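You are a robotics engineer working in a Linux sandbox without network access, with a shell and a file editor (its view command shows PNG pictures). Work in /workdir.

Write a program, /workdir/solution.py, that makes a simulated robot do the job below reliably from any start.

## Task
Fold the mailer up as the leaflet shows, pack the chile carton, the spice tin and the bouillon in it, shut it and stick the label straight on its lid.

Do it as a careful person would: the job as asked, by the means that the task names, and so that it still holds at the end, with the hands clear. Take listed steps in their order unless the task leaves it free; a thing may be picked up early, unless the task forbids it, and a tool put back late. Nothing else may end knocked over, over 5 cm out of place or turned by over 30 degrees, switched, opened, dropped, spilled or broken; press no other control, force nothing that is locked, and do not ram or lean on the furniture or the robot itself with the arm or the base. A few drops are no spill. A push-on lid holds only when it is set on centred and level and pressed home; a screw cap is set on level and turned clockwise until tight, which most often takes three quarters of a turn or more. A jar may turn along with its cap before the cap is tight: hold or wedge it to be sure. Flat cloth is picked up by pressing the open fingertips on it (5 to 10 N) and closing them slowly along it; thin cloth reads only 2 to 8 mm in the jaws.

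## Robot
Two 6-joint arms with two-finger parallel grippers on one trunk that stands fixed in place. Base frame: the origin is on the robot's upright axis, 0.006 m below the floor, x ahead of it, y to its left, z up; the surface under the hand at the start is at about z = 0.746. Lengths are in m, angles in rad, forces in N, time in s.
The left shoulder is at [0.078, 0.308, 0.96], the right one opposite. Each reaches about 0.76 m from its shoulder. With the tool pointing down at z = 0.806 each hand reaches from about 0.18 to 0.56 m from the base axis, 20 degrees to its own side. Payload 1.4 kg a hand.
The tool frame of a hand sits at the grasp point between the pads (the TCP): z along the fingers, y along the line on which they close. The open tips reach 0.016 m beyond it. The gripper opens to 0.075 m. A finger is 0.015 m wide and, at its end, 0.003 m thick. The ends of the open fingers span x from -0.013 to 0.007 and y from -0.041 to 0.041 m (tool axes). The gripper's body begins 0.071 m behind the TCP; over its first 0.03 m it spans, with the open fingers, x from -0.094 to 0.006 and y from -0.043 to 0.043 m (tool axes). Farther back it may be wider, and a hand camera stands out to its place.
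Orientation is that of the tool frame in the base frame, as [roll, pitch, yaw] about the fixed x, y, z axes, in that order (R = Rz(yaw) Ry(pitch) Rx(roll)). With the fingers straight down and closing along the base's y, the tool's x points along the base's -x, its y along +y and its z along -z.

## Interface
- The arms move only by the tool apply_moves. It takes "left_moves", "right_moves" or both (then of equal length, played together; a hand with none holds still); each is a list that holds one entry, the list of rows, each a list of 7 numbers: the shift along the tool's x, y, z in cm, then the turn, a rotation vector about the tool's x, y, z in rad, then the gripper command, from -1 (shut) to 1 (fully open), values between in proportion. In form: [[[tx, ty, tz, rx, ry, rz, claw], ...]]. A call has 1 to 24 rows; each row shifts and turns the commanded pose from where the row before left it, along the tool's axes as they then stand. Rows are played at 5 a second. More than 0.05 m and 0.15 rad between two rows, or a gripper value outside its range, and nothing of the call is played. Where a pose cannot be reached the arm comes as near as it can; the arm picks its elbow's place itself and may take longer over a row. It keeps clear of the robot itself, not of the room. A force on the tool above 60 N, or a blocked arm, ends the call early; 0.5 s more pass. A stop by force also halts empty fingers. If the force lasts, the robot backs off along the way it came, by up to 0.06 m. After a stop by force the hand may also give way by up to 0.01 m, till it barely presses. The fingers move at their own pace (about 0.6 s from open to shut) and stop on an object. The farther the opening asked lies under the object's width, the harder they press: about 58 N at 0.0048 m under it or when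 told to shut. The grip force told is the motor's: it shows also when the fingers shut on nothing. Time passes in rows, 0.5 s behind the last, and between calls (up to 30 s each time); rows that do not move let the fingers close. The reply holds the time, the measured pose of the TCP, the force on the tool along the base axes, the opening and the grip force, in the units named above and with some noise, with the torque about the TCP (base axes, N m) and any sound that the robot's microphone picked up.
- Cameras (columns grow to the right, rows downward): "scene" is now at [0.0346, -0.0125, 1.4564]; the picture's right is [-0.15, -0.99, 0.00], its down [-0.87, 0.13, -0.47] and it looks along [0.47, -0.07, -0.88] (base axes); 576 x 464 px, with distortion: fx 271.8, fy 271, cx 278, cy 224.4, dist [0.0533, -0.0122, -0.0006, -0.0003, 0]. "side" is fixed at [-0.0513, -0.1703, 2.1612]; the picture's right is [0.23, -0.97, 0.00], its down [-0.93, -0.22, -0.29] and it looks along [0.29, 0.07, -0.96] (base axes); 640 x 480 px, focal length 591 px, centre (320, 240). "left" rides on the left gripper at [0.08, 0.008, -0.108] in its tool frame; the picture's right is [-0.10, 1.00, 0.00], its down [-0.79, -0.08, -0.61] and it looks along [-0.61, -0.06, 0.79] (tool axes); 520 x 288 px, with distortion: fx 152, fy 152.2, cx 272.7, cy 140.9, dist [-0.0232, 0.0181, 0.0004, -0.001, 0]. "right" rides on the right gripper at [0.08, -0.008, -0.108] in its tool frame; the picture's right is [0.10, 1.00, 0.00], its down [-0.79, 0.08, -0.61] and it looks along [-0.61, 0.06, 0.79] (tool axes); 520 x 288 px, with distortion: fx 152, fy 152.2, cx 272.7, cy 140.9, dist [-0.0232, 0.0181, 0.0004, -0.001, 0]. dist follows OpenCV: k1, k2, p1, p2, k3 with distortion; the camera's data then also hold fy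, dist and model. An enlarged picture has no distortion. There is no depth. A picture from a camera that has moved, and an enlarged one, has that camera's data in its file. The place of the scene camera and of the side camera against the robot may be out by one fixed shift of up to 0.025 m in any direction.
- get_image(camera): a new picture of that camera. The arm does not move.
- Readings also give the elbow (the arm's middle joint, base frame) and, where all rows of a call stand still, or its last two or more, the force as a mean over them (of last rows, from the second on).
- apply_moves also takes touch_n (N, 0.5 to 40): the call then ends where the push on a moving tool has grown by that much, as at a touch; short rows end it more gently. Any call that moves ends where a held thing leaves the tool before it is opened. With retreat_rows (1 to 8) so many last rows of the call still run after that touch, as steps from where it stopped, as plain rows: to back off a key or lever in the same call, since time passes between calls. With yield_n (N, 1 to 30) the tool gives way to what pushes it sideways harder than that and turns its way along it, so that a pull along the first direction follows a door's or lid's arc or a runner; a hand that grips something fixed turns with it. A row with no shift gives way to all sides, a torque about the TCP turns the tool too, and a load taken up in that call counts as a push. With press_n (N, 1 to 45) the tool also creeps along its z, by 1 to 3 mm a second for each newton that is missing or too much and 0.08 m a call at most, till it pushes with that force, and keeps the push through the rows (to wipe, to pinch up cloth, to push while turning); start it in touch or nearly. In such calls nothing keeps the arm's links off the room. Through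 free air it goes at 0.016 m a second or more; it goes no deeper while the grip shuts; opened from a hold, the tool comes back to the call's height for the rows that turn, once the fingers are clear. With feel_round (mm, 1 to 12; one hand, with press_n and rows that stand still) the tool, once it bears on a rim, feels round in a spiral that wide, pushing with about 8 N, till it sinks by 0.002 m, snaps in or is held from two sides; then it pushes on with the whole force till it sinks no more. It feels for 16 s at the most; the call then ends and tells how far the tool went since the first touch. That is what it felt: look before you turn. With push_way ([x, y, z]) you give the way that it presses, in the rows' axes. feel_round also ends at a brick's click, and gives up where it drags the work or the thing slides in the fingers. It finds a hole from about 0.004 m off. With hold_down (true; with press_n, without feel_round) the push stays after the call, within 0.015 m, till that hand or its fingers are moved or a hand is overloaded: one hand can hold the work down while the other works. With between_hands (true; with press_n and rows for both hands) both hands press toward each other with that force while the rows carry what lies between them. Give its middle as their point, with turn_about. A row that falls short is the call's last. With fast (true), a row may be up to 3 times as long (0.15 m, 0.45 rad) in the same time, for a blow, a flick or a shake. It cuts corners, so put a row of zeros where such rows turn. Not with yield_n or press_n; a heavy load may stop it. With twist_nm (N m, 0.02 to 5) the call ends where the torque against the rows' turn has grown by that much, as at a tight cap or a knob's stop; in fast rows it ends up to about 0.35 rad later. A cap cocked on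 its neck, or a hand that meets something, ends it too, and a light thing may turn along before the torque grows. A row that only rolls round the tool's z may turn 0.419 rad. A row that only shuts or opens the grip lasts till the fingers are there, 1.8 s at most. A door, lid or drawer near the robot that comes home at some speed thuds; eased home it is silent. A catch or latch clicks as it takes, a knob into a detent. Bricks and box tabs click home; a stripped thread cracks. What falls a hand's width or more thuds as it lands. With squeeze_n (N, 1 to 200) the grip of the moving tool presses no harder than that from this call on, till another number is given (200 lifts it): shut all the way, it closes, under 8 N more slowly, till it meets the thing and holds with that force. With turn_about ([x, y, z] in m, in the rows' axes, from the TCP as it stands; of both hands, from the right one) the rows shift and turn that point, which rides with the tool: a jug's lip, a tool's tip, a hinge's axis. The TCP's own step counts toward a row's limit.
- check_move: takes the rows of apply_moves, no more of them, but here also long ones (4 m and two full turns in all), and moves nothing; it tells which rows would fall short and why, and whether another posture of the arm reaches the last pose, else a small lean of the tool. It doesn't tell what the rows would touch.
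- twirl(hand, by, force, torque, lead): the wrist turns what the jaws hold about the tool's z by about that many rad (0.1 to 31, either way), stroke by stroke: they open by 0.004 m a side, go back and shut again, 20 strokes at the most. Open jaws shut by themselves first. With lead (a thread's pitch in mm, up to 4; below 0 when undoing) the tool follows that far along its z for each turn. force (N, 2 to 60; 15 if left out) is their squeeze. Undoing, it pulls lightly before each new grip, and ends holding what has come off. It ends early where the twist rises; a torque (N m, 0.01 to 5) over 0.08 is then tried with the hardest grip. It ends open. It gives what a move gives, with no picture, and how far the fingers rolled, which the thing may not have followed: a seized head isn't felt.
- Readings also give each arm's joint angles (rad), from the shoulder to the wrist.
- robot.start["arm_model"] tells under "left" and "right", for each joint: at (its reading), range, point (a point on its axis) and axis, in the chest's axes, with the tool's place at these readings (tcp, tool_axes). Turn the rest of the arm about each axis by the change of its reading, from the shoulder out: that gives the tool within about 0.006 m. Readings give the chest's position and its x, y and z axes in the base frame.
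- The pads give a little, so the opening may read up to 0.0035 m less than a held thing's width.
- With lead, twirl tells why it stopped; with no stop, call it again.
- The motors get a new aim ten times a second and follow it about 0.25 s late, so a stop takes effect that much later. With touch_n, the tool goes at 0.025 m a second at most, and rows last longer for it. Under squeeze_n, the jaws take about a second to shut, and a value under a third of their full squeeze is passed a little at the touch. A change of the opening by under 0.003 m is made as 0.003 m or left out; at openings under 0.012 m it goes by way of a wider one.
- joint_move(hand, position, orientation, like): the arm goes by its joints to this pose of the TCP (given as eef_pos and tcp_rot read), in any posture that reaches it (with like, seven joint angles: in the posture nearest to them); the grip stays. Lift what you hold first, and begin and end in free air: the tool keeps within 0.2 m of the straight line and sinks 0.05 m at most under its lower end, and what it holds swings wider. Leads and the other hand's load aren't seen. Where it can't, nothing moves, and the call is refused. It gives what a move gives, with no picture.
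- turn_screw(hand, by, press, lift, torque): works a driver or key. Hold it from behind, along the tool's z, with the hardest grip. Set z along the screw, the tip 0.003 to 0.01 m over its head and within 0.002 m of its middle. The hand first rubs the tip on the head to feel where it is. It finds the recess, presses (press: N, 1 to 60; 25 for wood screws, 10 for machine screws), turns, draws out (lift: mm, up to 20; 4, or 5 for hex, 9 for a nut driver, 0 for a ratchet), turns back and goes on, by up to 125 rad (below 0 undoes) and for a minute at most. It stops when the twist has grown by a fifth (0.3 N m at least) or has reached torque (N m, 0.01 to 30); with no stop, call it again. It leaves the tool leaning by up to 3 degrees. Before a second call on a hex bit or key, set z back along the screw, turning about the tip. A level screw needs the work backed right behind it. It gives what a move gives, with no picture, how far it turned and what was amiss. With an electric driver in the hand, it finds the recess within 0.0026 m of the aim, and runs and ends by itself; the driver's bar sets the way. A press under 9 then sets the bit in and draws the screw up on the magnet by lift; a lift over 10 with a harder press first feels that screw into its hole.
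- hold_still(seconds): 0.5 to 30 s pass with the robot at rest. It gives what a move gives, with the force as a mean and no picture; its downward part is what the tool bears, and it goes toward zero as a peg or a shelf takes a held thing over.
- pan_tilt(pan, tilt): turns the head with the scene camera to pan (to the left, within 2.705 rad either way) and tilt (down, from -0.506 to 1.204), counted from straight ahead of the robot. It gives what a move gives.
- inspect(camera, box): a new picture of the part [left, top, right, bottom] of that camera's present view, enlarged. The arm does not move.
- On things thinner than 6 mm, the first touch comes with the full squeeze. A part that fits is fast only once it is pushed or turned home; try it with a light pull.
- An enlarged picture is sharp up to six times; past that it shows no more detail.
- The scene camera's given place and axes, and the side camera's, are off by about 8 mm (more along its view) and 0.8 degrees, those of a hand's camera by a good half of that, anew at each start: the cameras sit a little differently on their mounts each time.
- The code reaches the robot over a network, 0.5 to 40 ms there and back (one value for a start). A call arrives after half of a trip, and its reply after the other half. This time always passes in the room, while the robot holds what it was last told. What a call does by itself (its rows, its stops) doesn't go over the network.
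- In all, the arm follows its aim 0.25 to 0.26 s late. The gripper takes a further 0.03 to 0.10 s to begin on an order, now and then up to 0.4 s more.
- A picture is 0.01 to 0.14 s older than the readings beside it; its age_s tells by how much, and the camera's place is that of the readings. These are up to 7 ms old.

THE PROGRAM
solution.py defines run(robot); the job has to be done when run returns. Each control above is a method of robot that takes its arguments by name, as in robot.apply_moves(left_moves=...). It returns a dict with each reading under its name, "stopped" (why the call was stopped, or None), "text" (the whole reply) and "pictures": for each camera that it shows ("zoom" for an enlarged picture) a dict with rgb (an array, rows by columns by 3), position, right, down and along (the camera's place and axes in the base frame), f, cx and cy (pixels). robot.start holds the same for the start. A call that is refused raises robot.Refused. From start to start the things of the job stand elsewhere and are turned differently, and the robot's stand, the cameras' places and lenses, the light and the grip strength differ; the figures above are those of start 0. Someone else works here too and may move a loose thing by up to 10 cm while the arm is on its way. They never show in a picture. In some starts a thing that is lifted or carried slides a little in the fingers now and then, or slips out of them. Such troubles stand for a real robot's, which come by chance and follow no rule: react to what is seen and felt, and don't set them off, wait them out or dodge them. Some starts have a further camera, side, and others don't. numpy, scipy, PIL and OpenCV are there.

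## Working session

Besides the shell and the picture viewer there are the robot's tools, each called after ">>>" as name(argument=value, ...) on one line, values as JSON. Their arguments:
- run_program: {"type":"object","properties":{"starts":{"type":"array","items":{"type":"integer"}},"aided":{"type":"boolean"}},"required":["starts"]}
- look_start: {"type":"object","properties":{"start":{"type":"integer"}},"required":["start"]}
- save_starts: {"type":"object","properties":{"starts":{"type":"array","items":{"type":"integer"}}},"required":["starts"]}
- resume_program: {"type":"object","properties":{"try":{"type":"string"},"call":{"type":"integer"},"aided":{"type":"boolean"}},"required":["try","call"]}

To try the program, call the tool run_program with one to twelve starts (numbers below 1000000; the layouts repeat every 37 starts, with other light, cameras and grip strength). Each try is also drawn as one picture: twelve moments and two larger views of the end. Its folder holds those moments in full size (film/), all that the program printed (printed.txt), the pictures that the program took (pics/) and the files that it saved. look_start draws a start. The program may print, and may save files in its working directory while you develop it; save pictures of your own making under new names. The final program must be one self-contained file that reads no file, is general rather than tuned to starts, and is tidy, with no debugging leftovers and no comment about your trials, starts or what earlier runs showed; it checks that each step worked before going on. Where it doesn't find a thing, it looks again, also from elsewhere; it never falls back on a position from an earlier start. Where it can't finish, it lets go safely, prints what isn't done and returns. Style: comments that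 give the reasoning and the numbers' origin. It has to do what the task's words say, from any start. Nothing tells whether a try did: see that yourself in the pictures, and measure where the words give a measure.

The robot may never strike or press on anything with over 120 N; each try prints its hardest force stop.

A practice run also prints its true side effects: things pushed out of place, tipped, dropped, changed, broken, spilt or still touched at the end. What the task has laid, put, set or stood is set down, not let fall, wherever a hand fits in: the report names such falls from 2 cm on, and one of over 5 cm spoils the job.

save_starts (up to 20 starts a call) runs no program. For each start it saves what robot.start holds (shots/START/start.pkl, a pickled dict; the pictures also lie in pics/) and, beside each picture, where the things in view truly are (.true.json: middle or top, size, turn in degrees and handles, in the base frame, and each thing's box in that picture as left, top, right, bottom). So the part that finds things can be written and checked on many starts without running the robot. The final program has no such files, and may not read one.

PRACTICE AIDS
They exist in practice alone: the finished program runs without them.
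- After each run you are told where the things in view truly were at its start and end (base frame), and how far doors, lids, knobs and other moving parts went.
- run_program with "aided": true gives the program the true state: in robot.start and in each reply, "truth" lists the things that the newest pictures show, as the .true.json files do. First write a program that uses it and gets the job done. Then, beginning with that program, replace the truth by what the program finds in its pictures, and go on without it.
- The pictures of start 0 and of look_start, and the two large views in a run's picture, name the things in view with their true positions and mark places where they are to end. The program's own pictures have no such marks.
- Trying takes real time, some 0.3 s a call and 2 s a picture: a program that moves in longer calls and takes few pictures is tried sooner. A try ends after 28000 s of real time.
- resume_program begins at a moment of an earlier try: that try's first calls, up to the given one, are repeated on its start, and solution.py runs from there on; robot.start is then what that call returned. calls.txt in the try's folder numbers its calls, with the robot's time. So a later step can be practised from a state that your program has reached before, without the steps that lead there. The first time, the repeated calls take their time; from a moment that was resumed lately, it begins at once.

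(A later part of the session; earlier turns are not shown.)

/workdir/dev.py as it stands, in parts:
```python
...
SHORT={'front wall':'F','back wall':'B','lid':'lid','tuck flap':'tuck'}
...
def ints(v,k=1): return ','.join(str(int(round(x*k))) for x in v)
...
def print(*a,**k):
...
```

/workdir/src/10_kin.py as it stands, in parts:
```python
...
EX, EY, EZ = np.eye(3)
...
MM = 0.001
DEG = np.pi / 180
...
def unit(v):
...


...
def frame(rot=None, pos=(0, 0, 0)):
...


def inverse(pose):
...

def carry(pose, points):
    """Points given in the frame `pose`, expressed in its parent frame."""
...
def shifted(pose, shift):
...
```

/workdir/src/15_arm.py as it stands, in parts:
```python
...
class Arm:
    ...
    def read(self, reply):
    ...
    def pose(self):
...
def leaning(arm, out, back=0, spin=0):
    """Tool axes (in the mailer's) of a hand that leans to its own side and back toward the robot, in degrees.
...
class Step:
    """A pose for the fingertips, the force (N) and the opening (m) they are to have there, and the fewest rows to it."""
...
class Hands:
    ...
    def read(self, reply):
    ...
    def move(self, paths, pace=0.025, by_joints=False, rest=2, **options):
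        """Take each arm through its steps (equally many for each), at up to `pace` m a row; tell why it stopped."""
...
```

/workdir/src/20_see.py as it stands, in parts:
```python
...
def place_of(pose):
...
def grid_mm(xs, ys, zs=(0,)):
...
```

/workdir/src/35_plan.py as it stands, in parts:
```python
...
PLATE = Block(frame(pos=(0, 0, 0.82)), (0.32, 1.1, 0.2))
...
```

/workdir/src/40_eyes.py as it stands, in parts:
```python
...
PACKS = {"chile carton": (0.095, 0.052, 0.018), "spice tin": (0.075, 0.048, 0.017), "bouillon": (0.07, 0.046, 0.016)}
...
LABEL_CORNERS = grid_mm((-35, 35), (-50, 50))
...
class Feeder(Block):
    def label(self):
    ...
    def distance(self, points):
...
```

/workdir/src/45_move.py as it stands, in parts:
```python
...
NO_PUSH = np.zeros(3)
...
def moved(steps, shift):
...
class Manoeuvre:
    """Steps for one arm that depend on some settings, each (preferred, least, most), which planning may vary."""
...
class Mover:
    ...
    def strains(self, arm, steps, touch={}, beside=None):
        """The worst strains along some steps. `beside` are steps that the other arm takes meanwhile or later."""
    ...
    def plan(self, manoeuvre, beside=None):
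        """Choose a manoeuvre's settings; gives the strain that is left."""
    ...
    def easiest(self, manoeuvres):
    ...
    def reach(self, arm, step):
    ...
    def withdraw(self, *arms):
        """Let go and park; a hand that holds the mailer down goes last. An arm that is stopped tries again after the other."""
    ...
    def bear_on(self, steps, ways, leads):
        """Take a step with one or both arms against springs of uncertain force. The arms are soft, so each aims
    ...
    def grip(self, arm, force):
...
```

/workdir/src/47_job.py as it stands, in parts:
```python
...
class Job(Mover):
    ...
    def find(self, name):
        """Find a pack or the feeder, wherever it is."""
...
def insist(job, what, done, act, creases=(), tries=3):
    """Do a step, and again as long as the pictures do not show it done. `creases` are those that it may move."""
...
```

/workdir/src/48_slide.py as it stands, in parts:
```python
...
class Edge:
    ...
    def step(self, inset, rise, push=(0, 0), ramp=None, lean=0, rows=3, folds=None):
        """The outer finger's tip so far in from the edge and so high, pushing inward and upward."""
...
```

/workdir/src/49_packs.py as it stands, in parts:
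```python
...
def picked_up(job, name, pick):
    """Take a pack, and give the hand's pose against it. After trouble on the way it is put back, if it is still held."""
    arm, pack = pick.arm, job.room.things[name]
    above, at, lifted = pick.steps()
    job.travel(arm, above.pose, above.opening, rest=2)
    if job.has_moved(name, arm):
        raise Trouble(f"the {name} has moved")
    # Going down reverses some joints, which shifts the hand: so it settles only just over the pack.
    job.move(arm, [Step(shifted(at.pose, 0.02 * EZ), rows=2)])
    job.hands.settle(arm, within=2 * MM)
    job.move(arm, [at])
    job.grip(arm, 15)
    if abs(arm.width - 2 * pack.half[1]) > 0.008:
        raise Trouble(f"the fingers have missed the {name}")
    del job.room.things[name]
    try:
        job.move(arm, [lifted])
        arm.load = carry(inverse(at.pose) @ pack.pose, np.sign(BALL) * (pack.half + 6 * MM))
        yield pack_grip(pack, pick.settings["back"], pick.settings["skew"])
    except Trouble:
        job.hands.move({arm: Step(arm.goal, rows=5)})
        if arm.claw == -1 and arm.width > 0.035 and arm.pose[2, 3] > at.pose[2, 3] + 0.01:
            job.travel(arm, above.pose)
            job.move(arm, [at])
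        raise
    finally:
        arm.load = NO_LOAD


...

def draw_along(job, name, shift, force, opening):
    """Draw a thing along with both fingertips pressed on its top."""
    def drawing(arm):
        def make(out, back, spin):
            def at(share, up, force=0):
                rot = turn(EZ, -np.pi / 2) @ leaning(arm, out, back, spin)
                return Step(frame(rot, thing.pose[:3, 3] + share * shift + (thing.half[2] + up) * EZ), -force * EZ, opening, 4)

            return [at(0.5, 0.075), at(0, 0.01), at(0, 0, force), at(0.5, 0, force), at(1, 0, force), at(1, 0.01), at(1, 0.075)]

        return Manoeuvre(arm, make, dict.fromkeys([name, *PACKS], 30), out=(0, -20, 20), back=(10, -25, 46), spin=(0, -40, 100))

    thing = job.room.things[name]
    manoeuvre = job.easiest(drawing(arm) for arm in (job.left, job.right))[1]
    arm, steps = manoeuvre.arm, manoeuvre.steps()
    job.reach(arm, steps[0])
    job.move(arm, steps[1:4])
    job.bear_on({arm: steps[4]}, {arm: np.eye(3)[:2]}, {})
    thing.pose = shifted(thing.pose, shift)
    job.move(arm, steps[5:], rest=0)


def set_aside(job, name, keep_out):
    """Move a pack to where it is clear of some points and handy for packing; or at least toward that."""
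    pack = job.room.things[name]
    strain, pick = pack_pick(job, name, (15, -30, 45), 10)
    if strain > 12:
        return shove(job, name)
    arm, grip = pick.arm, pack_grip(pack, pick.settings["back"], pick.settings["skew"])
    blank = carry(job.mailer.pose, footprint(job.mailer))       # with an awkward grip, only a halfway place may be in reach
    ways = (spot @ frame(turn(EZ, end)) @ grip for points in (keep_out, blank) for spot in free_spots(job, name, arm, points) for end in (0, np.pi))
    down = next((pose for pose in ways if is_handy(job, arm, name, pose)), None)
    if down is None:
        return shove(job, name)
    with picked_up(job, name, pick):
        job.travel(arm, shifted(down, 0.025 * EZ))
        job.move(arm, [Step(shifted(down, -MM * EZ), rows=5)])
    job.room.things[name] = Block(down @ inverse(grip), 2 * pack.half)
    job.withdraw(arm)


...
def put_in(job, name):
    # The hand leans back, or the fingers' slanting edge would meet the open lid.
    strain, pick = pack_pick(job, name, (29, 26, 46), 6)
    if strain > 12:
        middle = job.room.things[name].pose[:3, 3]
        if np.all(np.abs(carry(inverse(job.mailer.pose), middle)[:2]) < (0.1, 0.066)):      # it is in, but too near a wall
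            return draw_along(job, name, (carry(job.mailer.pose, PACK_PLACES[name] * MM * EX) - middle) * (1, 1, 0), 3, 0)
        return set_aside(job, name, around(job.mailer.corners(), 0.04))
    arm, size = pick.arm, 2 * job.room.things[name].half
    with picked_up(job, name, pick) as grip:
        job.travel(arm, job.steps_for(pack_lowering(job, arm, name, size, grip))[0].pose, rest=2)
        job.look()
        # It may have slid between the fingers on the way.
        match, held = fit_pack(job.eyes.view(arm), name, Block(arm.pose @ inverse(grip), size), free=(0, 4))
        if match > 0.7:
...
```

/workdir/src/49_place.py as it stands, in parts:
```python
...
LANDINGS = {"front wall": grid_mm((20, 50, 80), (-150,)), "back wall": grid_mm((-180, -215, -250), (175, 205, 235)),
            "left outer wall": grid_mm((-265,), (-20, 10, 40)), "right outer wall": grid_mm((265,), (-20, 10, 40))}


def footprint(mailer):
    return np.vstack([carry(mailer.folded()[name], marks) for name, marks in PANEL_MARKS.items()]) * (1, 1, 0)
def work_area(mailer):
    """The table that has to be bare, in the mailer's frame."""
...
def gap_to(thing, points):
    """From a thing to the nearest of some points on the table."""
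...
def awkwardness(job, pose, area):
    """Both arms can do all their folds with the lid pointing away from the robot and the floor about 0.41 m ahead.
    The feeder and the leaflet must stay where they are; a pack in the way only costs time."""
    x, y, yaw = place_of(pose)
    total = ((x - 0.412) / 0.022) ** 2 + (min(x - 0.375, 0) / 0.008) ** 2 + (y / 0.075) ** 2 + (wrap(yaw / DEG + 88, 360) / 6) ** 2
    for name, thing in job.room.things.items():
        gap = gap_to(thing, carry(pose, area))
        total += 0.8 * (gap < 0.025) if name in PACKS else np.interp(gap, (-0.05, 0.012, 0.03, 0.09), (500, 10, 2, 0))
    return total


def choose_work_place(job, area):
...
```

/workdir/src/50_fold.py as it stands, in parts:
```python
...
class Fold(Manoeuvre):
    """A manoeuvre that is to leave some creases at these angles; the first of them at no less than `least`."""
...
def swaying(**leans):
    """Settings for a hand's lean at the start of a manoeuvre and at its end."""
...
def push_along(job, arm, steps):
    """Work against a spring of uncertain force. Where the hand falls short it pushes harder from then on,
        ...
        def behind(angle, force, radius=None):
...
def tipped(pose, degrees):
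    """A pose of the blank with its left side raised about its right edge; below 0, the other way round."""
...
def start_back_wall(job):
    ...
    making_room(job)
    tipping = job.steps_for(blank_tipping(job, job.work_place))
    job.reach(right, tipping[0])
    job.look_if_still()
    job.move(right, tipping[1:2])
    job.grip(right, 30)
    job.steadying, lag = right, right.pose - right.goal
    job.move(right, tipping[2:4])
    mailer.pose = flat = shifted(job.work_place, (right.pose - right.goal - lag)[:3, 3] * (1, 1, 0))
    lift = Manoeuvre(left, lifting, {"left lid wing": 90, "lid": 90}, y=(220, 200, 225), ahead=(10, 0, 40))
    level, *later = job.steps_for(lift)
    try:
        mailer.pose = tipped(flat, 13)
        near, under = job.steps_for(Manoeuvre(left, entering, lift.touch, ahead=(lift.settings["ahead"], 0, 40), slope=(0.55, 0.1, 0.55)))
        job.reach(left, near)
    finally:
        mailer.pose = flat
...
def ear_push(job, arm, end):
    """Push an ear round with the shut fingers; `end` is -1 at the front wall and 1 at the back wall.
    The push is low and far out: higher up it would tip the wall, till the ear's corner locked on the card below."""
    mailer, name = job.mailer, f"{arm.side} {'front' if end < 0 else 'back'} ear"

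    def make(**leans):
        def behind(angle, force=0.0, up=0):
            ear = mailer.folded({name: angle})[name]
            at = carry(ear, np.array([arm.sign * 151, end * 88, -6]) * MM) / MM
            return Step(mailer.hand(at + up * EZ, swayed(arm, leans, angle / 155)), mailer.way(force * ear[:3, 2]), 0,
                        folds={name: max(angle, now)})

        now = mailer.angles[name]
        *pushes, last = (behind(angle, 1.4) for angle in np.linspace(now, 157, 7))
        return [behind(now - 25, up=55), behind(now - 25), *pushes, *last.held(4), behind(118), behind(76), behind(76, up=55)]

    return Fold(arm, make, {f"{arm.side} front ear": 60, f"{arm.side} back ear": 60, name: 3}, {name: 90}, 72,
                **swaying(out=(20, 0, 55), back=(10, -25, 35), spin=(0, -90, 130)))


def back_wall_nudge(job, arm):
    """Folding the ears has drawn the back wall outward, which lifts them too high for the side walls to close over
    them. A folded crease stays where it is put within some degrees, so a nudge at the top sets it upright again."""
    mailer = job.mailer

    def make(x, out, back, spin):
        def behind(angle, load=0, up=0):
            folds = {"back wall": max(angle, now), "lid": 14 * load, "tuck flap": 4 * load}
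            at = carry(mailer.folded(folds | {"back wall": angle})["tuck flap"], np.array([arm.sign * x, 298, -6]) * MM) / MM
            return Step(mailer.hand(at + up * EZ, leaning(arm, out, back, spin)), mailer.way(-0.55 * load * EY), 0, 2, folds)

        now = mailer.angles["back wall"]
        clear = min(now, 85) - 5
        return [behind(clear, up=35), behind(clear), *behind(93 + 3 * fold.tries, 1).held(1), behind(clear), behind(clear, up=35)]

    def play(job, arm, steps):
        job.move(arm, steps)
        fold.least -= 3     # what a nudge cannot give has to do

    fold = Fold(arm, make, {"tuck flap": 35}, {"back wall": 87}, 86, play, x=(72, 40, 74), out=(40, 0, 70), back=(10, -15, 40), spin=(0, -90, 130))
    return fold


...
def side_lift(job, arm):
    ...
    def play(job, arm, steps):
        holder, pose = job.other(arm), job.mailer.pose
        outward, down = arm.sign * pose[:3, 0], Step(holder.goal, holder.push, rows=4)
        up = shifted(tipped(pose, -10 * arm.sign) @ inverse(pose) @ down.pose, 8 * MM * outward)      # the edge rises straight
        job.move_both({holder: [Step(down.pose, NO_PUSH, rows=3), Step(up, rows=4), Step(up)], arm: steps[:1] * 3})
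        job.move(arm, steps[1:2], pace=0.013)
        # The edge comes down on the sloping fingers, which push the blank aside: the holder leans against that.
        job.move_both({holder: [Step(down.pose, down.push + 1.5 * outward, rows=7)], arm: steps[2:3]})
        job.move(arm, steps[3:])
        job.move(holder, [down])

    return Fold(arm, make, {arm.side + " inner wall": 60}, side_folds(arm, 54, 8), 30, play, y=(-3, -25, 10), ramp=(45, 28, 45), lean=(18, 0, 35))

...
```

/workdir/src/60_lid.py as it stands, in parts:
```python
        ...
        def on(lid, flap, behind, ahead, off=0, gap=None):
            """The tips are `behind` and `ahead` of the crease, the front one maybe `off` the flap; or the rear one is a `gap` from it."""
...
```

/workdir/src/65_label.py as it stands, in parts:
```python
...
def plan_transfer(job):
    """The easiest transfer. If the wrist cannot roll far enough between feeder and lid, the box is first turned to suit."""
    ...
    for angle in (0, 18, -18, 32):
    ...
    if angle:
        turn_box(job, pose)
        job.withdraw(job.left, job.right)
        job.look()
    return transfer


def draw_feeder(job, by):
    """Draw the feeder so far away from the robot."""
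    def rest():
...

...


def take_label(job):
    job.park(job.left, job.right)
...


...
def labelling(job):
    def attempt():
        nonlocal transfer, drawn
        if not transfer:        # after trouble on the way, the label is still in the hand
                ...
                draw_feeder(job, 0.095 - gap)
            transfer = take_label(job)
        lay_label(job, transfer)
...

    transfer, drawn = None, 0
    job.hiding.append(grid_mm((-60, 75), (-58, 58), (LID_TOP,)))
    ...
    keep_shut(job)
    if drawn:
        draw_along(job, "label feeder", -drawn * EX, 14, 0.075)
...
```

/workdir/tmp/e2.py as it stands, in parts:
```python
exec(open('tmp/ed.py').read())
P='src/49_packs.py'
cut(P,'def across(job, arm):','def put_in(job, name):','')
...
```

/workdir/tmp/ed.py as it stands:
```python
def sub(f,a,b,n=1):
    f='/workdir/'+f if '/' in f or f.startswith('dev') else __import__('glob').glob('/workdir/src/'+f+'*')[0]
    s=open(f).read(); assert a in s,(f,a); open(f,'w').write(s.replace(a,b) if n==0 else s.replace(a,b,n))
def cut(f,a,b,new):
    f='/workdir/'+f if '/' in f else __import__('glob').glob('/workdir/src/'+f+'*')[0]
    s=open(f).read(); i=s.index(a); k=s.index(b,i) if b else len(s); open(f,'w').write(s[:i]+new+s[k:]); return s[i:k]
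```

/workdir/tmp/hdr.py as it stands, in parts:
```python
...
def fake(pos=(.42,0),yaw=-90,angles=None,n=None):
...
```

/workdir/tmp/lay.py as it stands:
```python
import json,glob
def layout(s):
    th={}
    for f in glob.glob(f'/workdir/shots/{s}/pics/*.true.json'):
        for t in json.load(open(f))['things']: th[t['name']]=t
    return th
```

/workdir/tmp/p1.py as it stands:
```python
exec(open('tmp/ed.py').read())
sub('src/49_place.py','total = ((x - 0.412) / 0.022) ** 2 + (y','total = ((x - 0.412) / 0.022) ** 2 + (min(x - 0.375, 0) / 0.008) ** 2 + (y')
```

```bash
cd /workdir && cat > tmp/e3.py <<'EOF'
exec(open('tmp/ed.py').read())
P='src/49_packs.py'
sub(P,'    job.grip(arm, 15)\n','    job.grip(arm, 12 if name == "spice tin" else 6.5)       # a carton may give from 9 N on\n')
cut(P,'def draw_along(','def set_aside(','''def draw_along(job, name, shift):
    """Draw a pack along with the shut fingers pressed on its top."""
    def drawing(arm):
        def make(out, back, spin):
            def at(share, up, force=0):
                rot = job.mailer.pose[:3, :3] @ leaning(arm, out, back, spin)
                return Step(frame(rot, pack.pose[:3, 3] + share * shift + (pack.half[2] + up) * EZ), -force * EZ, 0, 4)

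            return [at(0.5, 0.075), at(0, 0.01), at(0, 0, 3), at(1, 0, 3), at(1, 0.01), at(1, 0.075)]

        return Manoeuvre(arm, make, dict.fromkeys(PACKS, 30), out=(0, -20, 20), back=(25, 0, 46), spin=(0, -40, 100))

    pack = job.room.things[name]
    manoeuvre = job.easiest(drawing(arm) for arm in (job.left, job.right))[1]
    arm, steps = manoeuvre.arm, manoeuvre.steps()
    job.reach(arm, steps[0])
    job.move(arm, steps[1:3])
    job.bear_on({arm: steps[3]}, {arm: np.eye(3)[:2]}, {})
    pack.pose = shifted(pack.pose, shift)
    job.move(arm, steps[4:], rest=0)


''')
sub(P,'* (1, 1, 0), 3, 0)','* (1, 1, 0))')
cut('65','def draw_feeder(','def take_label(','''def shove_feeder(job, x, distance):
    """With the shut fingers x mm from its middle, push the feeder so far backward, or forward if that is below 0."""
    def pushing(arm):
        def make(out, back, spin):
            return [Step(feeder.pose @ frame(leaning(arm, out, back, spin), np.array([x, -np.sign(distance) * y, z]) * MM), opening=0, rows=3)
                    for y, z in ((72, 80), (72, 24), (66, 24))]

        return Manoeuvre(arm, make, {"label feeder": 8}, out=(0, -40, 40), back=(0, -30, 30), spin=(0, -120, 120))

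    feeder = job.room.things["label feeder"]
    manoeuvre, shift = job.easiest(pushing(arm) for arm in (job.left, job.right))[1], distance * feeder.pose[:3, 1]
    arm, (above, near, on) = manoeuvre.arm, manoeuvre.steps()
    job.reach(arm, above)
    job.move(arm, [near, on], rest=0)
    push_along(job, arm, [Step(shifted(on.pose, share * shift), 2 * unit(shift), rows=2) for share in np.linspace(0.25, 1, 4)])
    feeder.pose = shifted(feeder.pose, shift)
    job.move(arm, [Step(shifted(step.pose, shift), NO_PUSH, rows=3) for step in (near, above)])


def free_the_label(job):
    """The hand needs 53 mm between the label and the robot: if there are fewer, push the feeder back. Tells how far it went."""
    def gaps():
        job.find("label feeder")
        return PLATE.distance(carry(job.room.things["label feeder"].label().pose, LABEL_CORNERS[::2]))

    if gaps().min() > 0.053:
        return 0
    before = job.room.things["label feeder"].pose
    insist(job, "push the feeder back", lambda: gaps().min() > 0.068, lambda: shove_feeder(job, (-50, 50)[gaps().argmin()], 0.03), tries=7)
    return (inverse(before) @ job.room.things["label feeder"].pose)[1, 3]


''')
cut('65','        nonlocal transfer, drawn','            transfer = take_label','''        nonlocal transfer, pushed
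        if not transfer:        # after trouble on the way, the label is still in the hand
            pushed += free_the_label(job)
''')
sub('65','transfer, drawn = None, 0','transfer, pushed = None, 0')
cut('65','    if drawn:','        job.withdraw(job.left, job.right)\n    offset','''    if pushed:
        shove_feeder(job, 0, -pushed)
''')
# ears
sub('50','behind(118), behind(76), behind(76, up=55)]','behind(118), behind(88), behind(88, up=55)]')
cut('50','    return Fold(arm, make, {f"{arm.side} front ear": 60','def back_wall_nudge','''    # An ear under 80 degrees would block the side wall. A hand that spun far on its way would sweep the lid's wing.
    return Fold(arm, make, {f"{arm.side} front ear": 60, f"{arm.side} back ear": 60, name: 3}, {name: 90}, 81,
                **swaying(out=(20 + 10 * (end > 0), 0, 55), back=(10, -25, 35), spin=(0, -90, 130 if end < 0 else 50)))


''')
sub('50','''        job.move(arm, steps[3:])
        job.move(holder, [down])
''','''        job.move(arm, steps[3:])
        # The blank has come down some mm off. The holder follows it, or it would pull the front wall inward.
        job.move(holder, moved([down], (holder.pose - down.pose)[:3, 3] * (1, 1, 0) - 3 * MM * pose[:3, 1]))
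''')
sub('50','tipped(pose, -10 * arm.sign)','tipped(pose, -9 * arm.sign)')
sub('src/49_place.py','''            "left outer wall": grid_mm((-265,), (-20, 10, 40)), "right outer wall": grid_mm((265,), (-20, 10, 40))}
''','''            "left outer wall": grid_mm((-265,), (-20, 10, 40)), "right outer wall": grid_mm((265,), (-20, 10, 40))}
# Where a hand that folds the ears passes higher than a pack, but lower than the feeder's top.
EAR_ROOM = grid_mm((-180, 180), (0, 60, 120, 170))
''')
sub('src/49_place.py','''        gap = gap_to(thing, carry(pose, area))
''','''        gap = gap_to(thing, carry(pose, area if name in PACKS or job.mailer.angles["right back ear"] > 70 else np.vstack([area, EAR_ROOM])))
''')
EOF
python3 tmp/e3.py; cat >> tmp/hdr.py <<'EOF'
def walls(j):
    j.mailer.angles|={'front wall':81,'back wall':84,'right lid wing':2,'left lid wing':8}; [j.room.things.pop(k) for k in PACKS]; j.mailer.pose=choose_work_place(j,work_area(j.mailer))
EOF
S=3 W=400 ./dry "[26]" "[shut,labelling]" 2>&1 | tail -3; cat > tmp/f4.py <<'EOF'
exec(open('tmp/hdr.py').read())
def say(*a,**k): pass
def show_(j):
    for arm in (j.right,j.left):
        for end in (-1,1):
            f=ear_push(j,arm,end); j.plan(f); W=j.strains(arm,f.steps(),f.touch); j.mailer.angles|=f.leaves
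            if end>0 or sum(W.values())>8: print(arm.side[0]+'.bf'[end],ints(f.settings.values()),*[f'{SHORT.get(k,k)}:{v:.0f}' for k,v in W.items() if v>2],end=' | ')
    print()
if sys.argv[1]=='a':
  for n in (25,33,8,16,18): j=fake(None,n=n); walls(j); print(n,ints(place_of(j.mailer.pose)*(100,100,1/DEG)),end=' '); show_(j)
else:
  for y,B in ((-.05,84),(.03,88),(.105,84),(.105,88),(.16,82),(.2,86)): j=fake((.415,y),-89,{'front wall':81,'back wall':B,'right lid wing':2,'left lid wing':8}); print(y,B,end=' '); show_(j)
EOF
python3 tmp/f4.py a > tmp/a.txt & python3 tmp/f4.py b; wait; cat tmp/a.txt
```

```text
26 place 41,0,-88; at 41,0,-88; L r -16,62,37 19s
-0.05 84 rb 41,-5,-21,52,35,-35 Rbe:4 | lb 44,-9,-16,34,32,-66 Lbe:3 | 
0.03 88 rb 42,-6,-13,22,34,-73 Rbe:3 | lb 44,-6,-13,22,35,-77 Lbe:3 | 
0.105 84 rb 41,-5,-21,52,35,-35 Rbe:4 | lb 52,-1,24,31,27,-90 Lbe:4 | 
0.105 88 rb 40,-4,-13,19,35,-70 Rbe:3 | lb 51,0,-11,16,30,-86 Lbe:4 | 
0.16 82 rb 54,-5,-15,8,35,-67 Rbe:3 | lb 54,4,20,27,28,-78 Lbe:5 | 
0.2 86 rb 53,-3,-9,40,32,-56 Rbe:3 Rfe:2 Rw:3 | lb 52,10,-22,19,28,-90 Lbe:6 | 
25 41,15,-88 rb 49,18,38,52,34,-37 Rw:7 label feeder:7 Rbe:7 | lb 52,2,-19,26,28,-83 Lbe:5 | 
33 39,24,-94 rb 48,-5,7,52,35,-35 Rbe:5 | lb 55,17,23,26,28,-83 Lbe:7 | 
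8 40,9,-94 rb 50,12,36,27,33,-62 Rw:3 Rbe:6 | lb 52,1,-15,26,28,-83 Lbe:4 | 
16 41,4,-88 rb 48,12,38,49,30,-44 Rw:5 Rbe:6 | lb 51,-7,-9,22,34,-73 Lbe:2 | 
18 41,7,-88 rb 55,-3,19,33,32,-66 Rbe:4 | lb 53,-4,-13,22,34,-73 Lbe:3 | 
```

```bash
cd /workdir && ./mk exp/full.py && wc -l solution.py src/*.py && cat exp/full.py
```

```text
  2938 solution.py
   131 src/10_kin.py
   239 src/15_arm.py
   142 src/20_see.py
   127 src/25_blank.py
    91 src/30_mailer.py
   180 src/35_plan.py
   186 src/40_eyes.py
   198 src/45_move.py
   205 src/47_job.py
    97 src/48_slide.py
   214 src/49_packs.py
   133 src/49_place.py
   436 src/50_fold.py
   178 src/60_lid.py
   195 src/65_label.py
    17 src/70_run.py
  5707 total
@hook(None,'label_offset')
def _(old,j):
    r=old(j); say('label offset',None if r is None else ints(r*(1000,1000,1/DEG))); return r
def run(robot):
    phases(begin(robot), *STAGES.values())
@hook(None,'lid_flaps')
def _(old,j): old(j); checkpoint('lid_flaps')
```

```bash
cd /workdir && W=120 N=700 ./sm 084 2>&1 | head -150
```

```text
## runs/084_start12: [getting_ready 101];place 38,13,-82;>> move the spice tin out of the way: the spice tin has moved.;place 39,16,-88;[front_wall 294];place 40,13,-82;[back_wall 373];place 41,13,-88;[ears 445];!! 481 squeeze heard: click, click;place 41,1,-88;!! 534 squeeze heard: click, click;[sides 541];T put_in l 0,44,44 lid:19 tuck:21;T put_in l 0,30,30 lid:15 tuck:15;T insist l 33,33,0;[packing 639];easiest r flap_turn 88,36,17 reach:7;place 41,0,-88;easiest l drag 0,0 tuck:13 Rw:7;[lid_flaps 831];!! 881 guided stopped in row 5 (left hand): the held thing left the tool; ;!! 885 guided stopped in row 5 (left hand): the held thing left the tool; ;!! 888 guided stopped in row 5 (left hand): the held thing le
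## runs/084_start19: [getting_ready 103];place 41,4,-88;[front_wall 171];T attempt l 0,48,48 table:42;[back_wall 220];place 41,9,-88;[ears 272];place 41,0,-88;!! 331 squeeze heard: click, click;!! 391 squeeze heard: click, click;[sides 398];easiest l pack_pick 46,-6,0 reach:102;easiest l pack_pick -30,-8,0 reach:62;T insist l 32,32,0;easiest r pack_pick 26,6,0 plate:79 reach:2;[packing 520];[lid_flaps 590];!! 630 guided stopped in row 2 (left hand): the held thing left the tool; ;!! 633 guided stopped in row 2 (left hand): the held thing left the tool; ;[shutting 669];[labelling 719];
## runs/084_start2: [getting_ready 103];place 40,10,-88;[front_wall 170];T attempt l 0,42,42 table:42;[back_wall 223];place 40,9,-88;[ears 334];>> fold the right outer wall and the back wall: the inner wall has caught on an ear.;place 41,7,-88;T attempt r 0,56,56 Ri:56;>> fold the right outer wall and the back wall: the inner wall has caught on an ear.;place 40,9,-88;>> fold the right outer wall and the back wall: the inner wall has caught on an ear.;place 41,7,-88;T attempt r 0,30,30 Ri:30;place 41,9,-88;place 40,10,-88;FAIL Trouble('could not fold the right outer wall and the back wall') phases:2894 sides:2368 fold_in_turn:2019 insist:14;
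## runs/084_start20: [getting_ready 106];place 39,10,-88;[front_wall 178];T attempt l 0,50,50 table:43;[back_wall 228];place 40,7,-94;place 40,6,-94;place 40,7,-94;T attempt r 0,49,49 Rw:49;place 40,9,-88;[ears 395];!! 417 play the left forearm leant on something, up to 4 N;!! 429 squeeze heard: click, click;place 41,1,-88;!! 502 squeeze heard: click, click;[sides 509];T put_in l 0,33,33 lid:14 tuck:15;[packing 597];easiest r flap_turn 87,35,13 reach:6;!! 648 play the left forearm leant on something, up to 7 N;!! 649 play the left forearm leant on something, up to 5 N;[lid_flaps 665];!! 692 guided stopped in row 5 (left hand): the held thing left the tool; ;[shutting 736];[labelling 786];
## runs/084_start24: [getting_ready 114];place 42,0,-88;[front_wall 184];T attempt l 0,64,64 table:46 chile carton:18;[back_wall 234];[ears 288];!! 355 squeeze heard: click, click;!! 394 squeeze heard: click, click;[sides 401];place 41,0,-88;!! 415 picked_up heard: crack;T put_in l 0,34,34 lid:14 tuck:15;T insist l 39,39,0;easiest l pack_pick 26,6,0 reach:18;[packing 508];!! 551 play the right forearm leant on something, up to 4 N;!! 552 play the right forearm leant on something, up to 10 N;[lid_flaps 577];[shutting 645];[labelling 696];
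## runs/084_start25: [getting_ready 101];place 40,16,-88;>> fold the front wall: the finger has slipped off.;[front_wall 224];place 40,15,-88;T attempt l 0,41,41 table:41;[back_wall 278];place 40,6,-94;place 40,4,-88;[ears 375];place 40,3,-88;FAIL Trouble('could not fold the right outer wall and the back wall') phases:2894 sides:2368 fold_in_turn:2019 insist:14;
## runs/084_start26: [getting_ready 101];place 41,3,-88;>> move the chile carton out of the way: the chile carton has moved.;[front_wall 198];T attempt l 0,52,52 table:43 chile carton:10;[back_wall 246];place 41,1,-88;[ears 297];!! 332 squeeze heard: click, click;place 41,0,-88;!! 368 squeeze heard: click, click;[sides 375];T put_in l 0,32,32 lid:13 tuck:14;T put_in l 0,43,43 lid:20 tuck:23;[packing 464];[lid_flaps 531];!! 572 guided stopped in row 5 (left hand): the held thing left the tool; ;[shutting 604];>> lay the label on the lid: could not shift the feeder.;FAIL Trouble('could not lay the label on the lid') phases:2894 labelling:2719 insist:1413;
## runs/084_start27: [getting_ready 105];place 41,7,-88;[front_wall 192];place 40,7,-88;T attempt l 0,54,54 table:42 chile carton:12;[back_wall 242];place 41,7,-88;[ears 294];!! 316 play the left forearm leant on something, up to 6 N;!! 330 squeeze heard: click, click;place 41,0,-88;!! 367 squeeze heard: click, click;[sides 374];T put_in l 0,38,38 lid:16 tuck:18;easiest l pack_pick 26,6,0 plate:8;T put_in l 7,46,46 lid:24 tuck:21;T insist l 30,31,0;T put_in r 0,31,31 lid:17 tuck:14;[packing 468];!! 517 play the left forearm leant on something, up to 8 N;[lid_flaps 534];!! 568 guided stopped in row 4 (left hand): the held thing left the tool; ;!! 579 guided stopped in row 5 (left hand): the held thing left the to
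## runs/084_start28: [getting_ready 101];place 42,10,-88;[front_wall 187];T attempt l 0,40,40 table:40;[back_wall 237];place 41,9,-88;[ears 288];place 41,10,-88;FAIL Trouble('could not fold the right outer wall and the back wall') phases:2894 sides:2368 fold_in_turn:2019 insist:14;
## runs/084_start33: [getting_ready 101];place 43,24,-76;easiest l pack_pick -30,10,0 plate:7;place 42,24,-76;!! 182 hold stopped in row 10 (right hand): the arm was blocked; ;!! 185 hold stopped in row 10 (right hand): the arm was blocked; ;T attempt l 0,47,47 arm:47;>> fold the front wall: the finger has slipped off.;T insist l 47,47,0;!! 213 hold stopped in row 10 (right hand): the arm was blocked (hand on something outside); ;!! 216 hold stopped in row 10 (right hand): the arm was blocked (hand on something outside); ;!! 268 hold stopped in row 10 (right hand): the arm was blocked (hand on something outside); ;!! 271 hold stopped in row 10 (right hand): the arm was blocked (hand on something outside); ;!! 31
## runs/084_start35: [getting_ready 105];place 41,-6,-88;[front_wall 176];T attempt l 0,54,54 table:50;[back_wall 227];place 40,-3,-88;[ears 279];!! 313 squeeze heard: click, click;!! 348 squeeze heard: click, click;[sides 355];place 41,0,-88;!! 369 picked_up heard: crack;T put_in l 0,65,65 lid:30 tuck:32;T put_in l 0,52,52 lid:27 tuck:24;T insist l 43,43,0;easiest r pack_pick 26,3,0 label feeder:19;T insist r 32,32,0;[packing 468];!! 521 play the right forearm leant on something, up to 4 N;[lid_flaps 559];!! 596 guided stopped in row 5 (right hand): the held thing left the tool; ;[shutting 633];easiest r label_transfer 25,48,48 reach:6;[labelling 685];
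## runs/084_start9: [getting_ready 107];place 41,7,-88;[front_wall 174];T attempt l 0,43,43 table:43;[back_wall 224];[ears 275];!! 297 play the left forearm leant on something, up to 4 N;!! 308 squeeze heard: click, click;place 41,0,-88;!! 342 squeeze heard: click, click;[sides 349];T put_in l 0,34,34 lid:14 tuck:15;[packing 439];!! 481 play the left forearm leant on something, up to 13 N;!! 489 play the left forearm leant on something, up to 5 N;[lid_flaps 506];!! 541 guided stopped in row 5 (left hand): the held thing left the tool; ;[shutting 574];[labelling 623];
```

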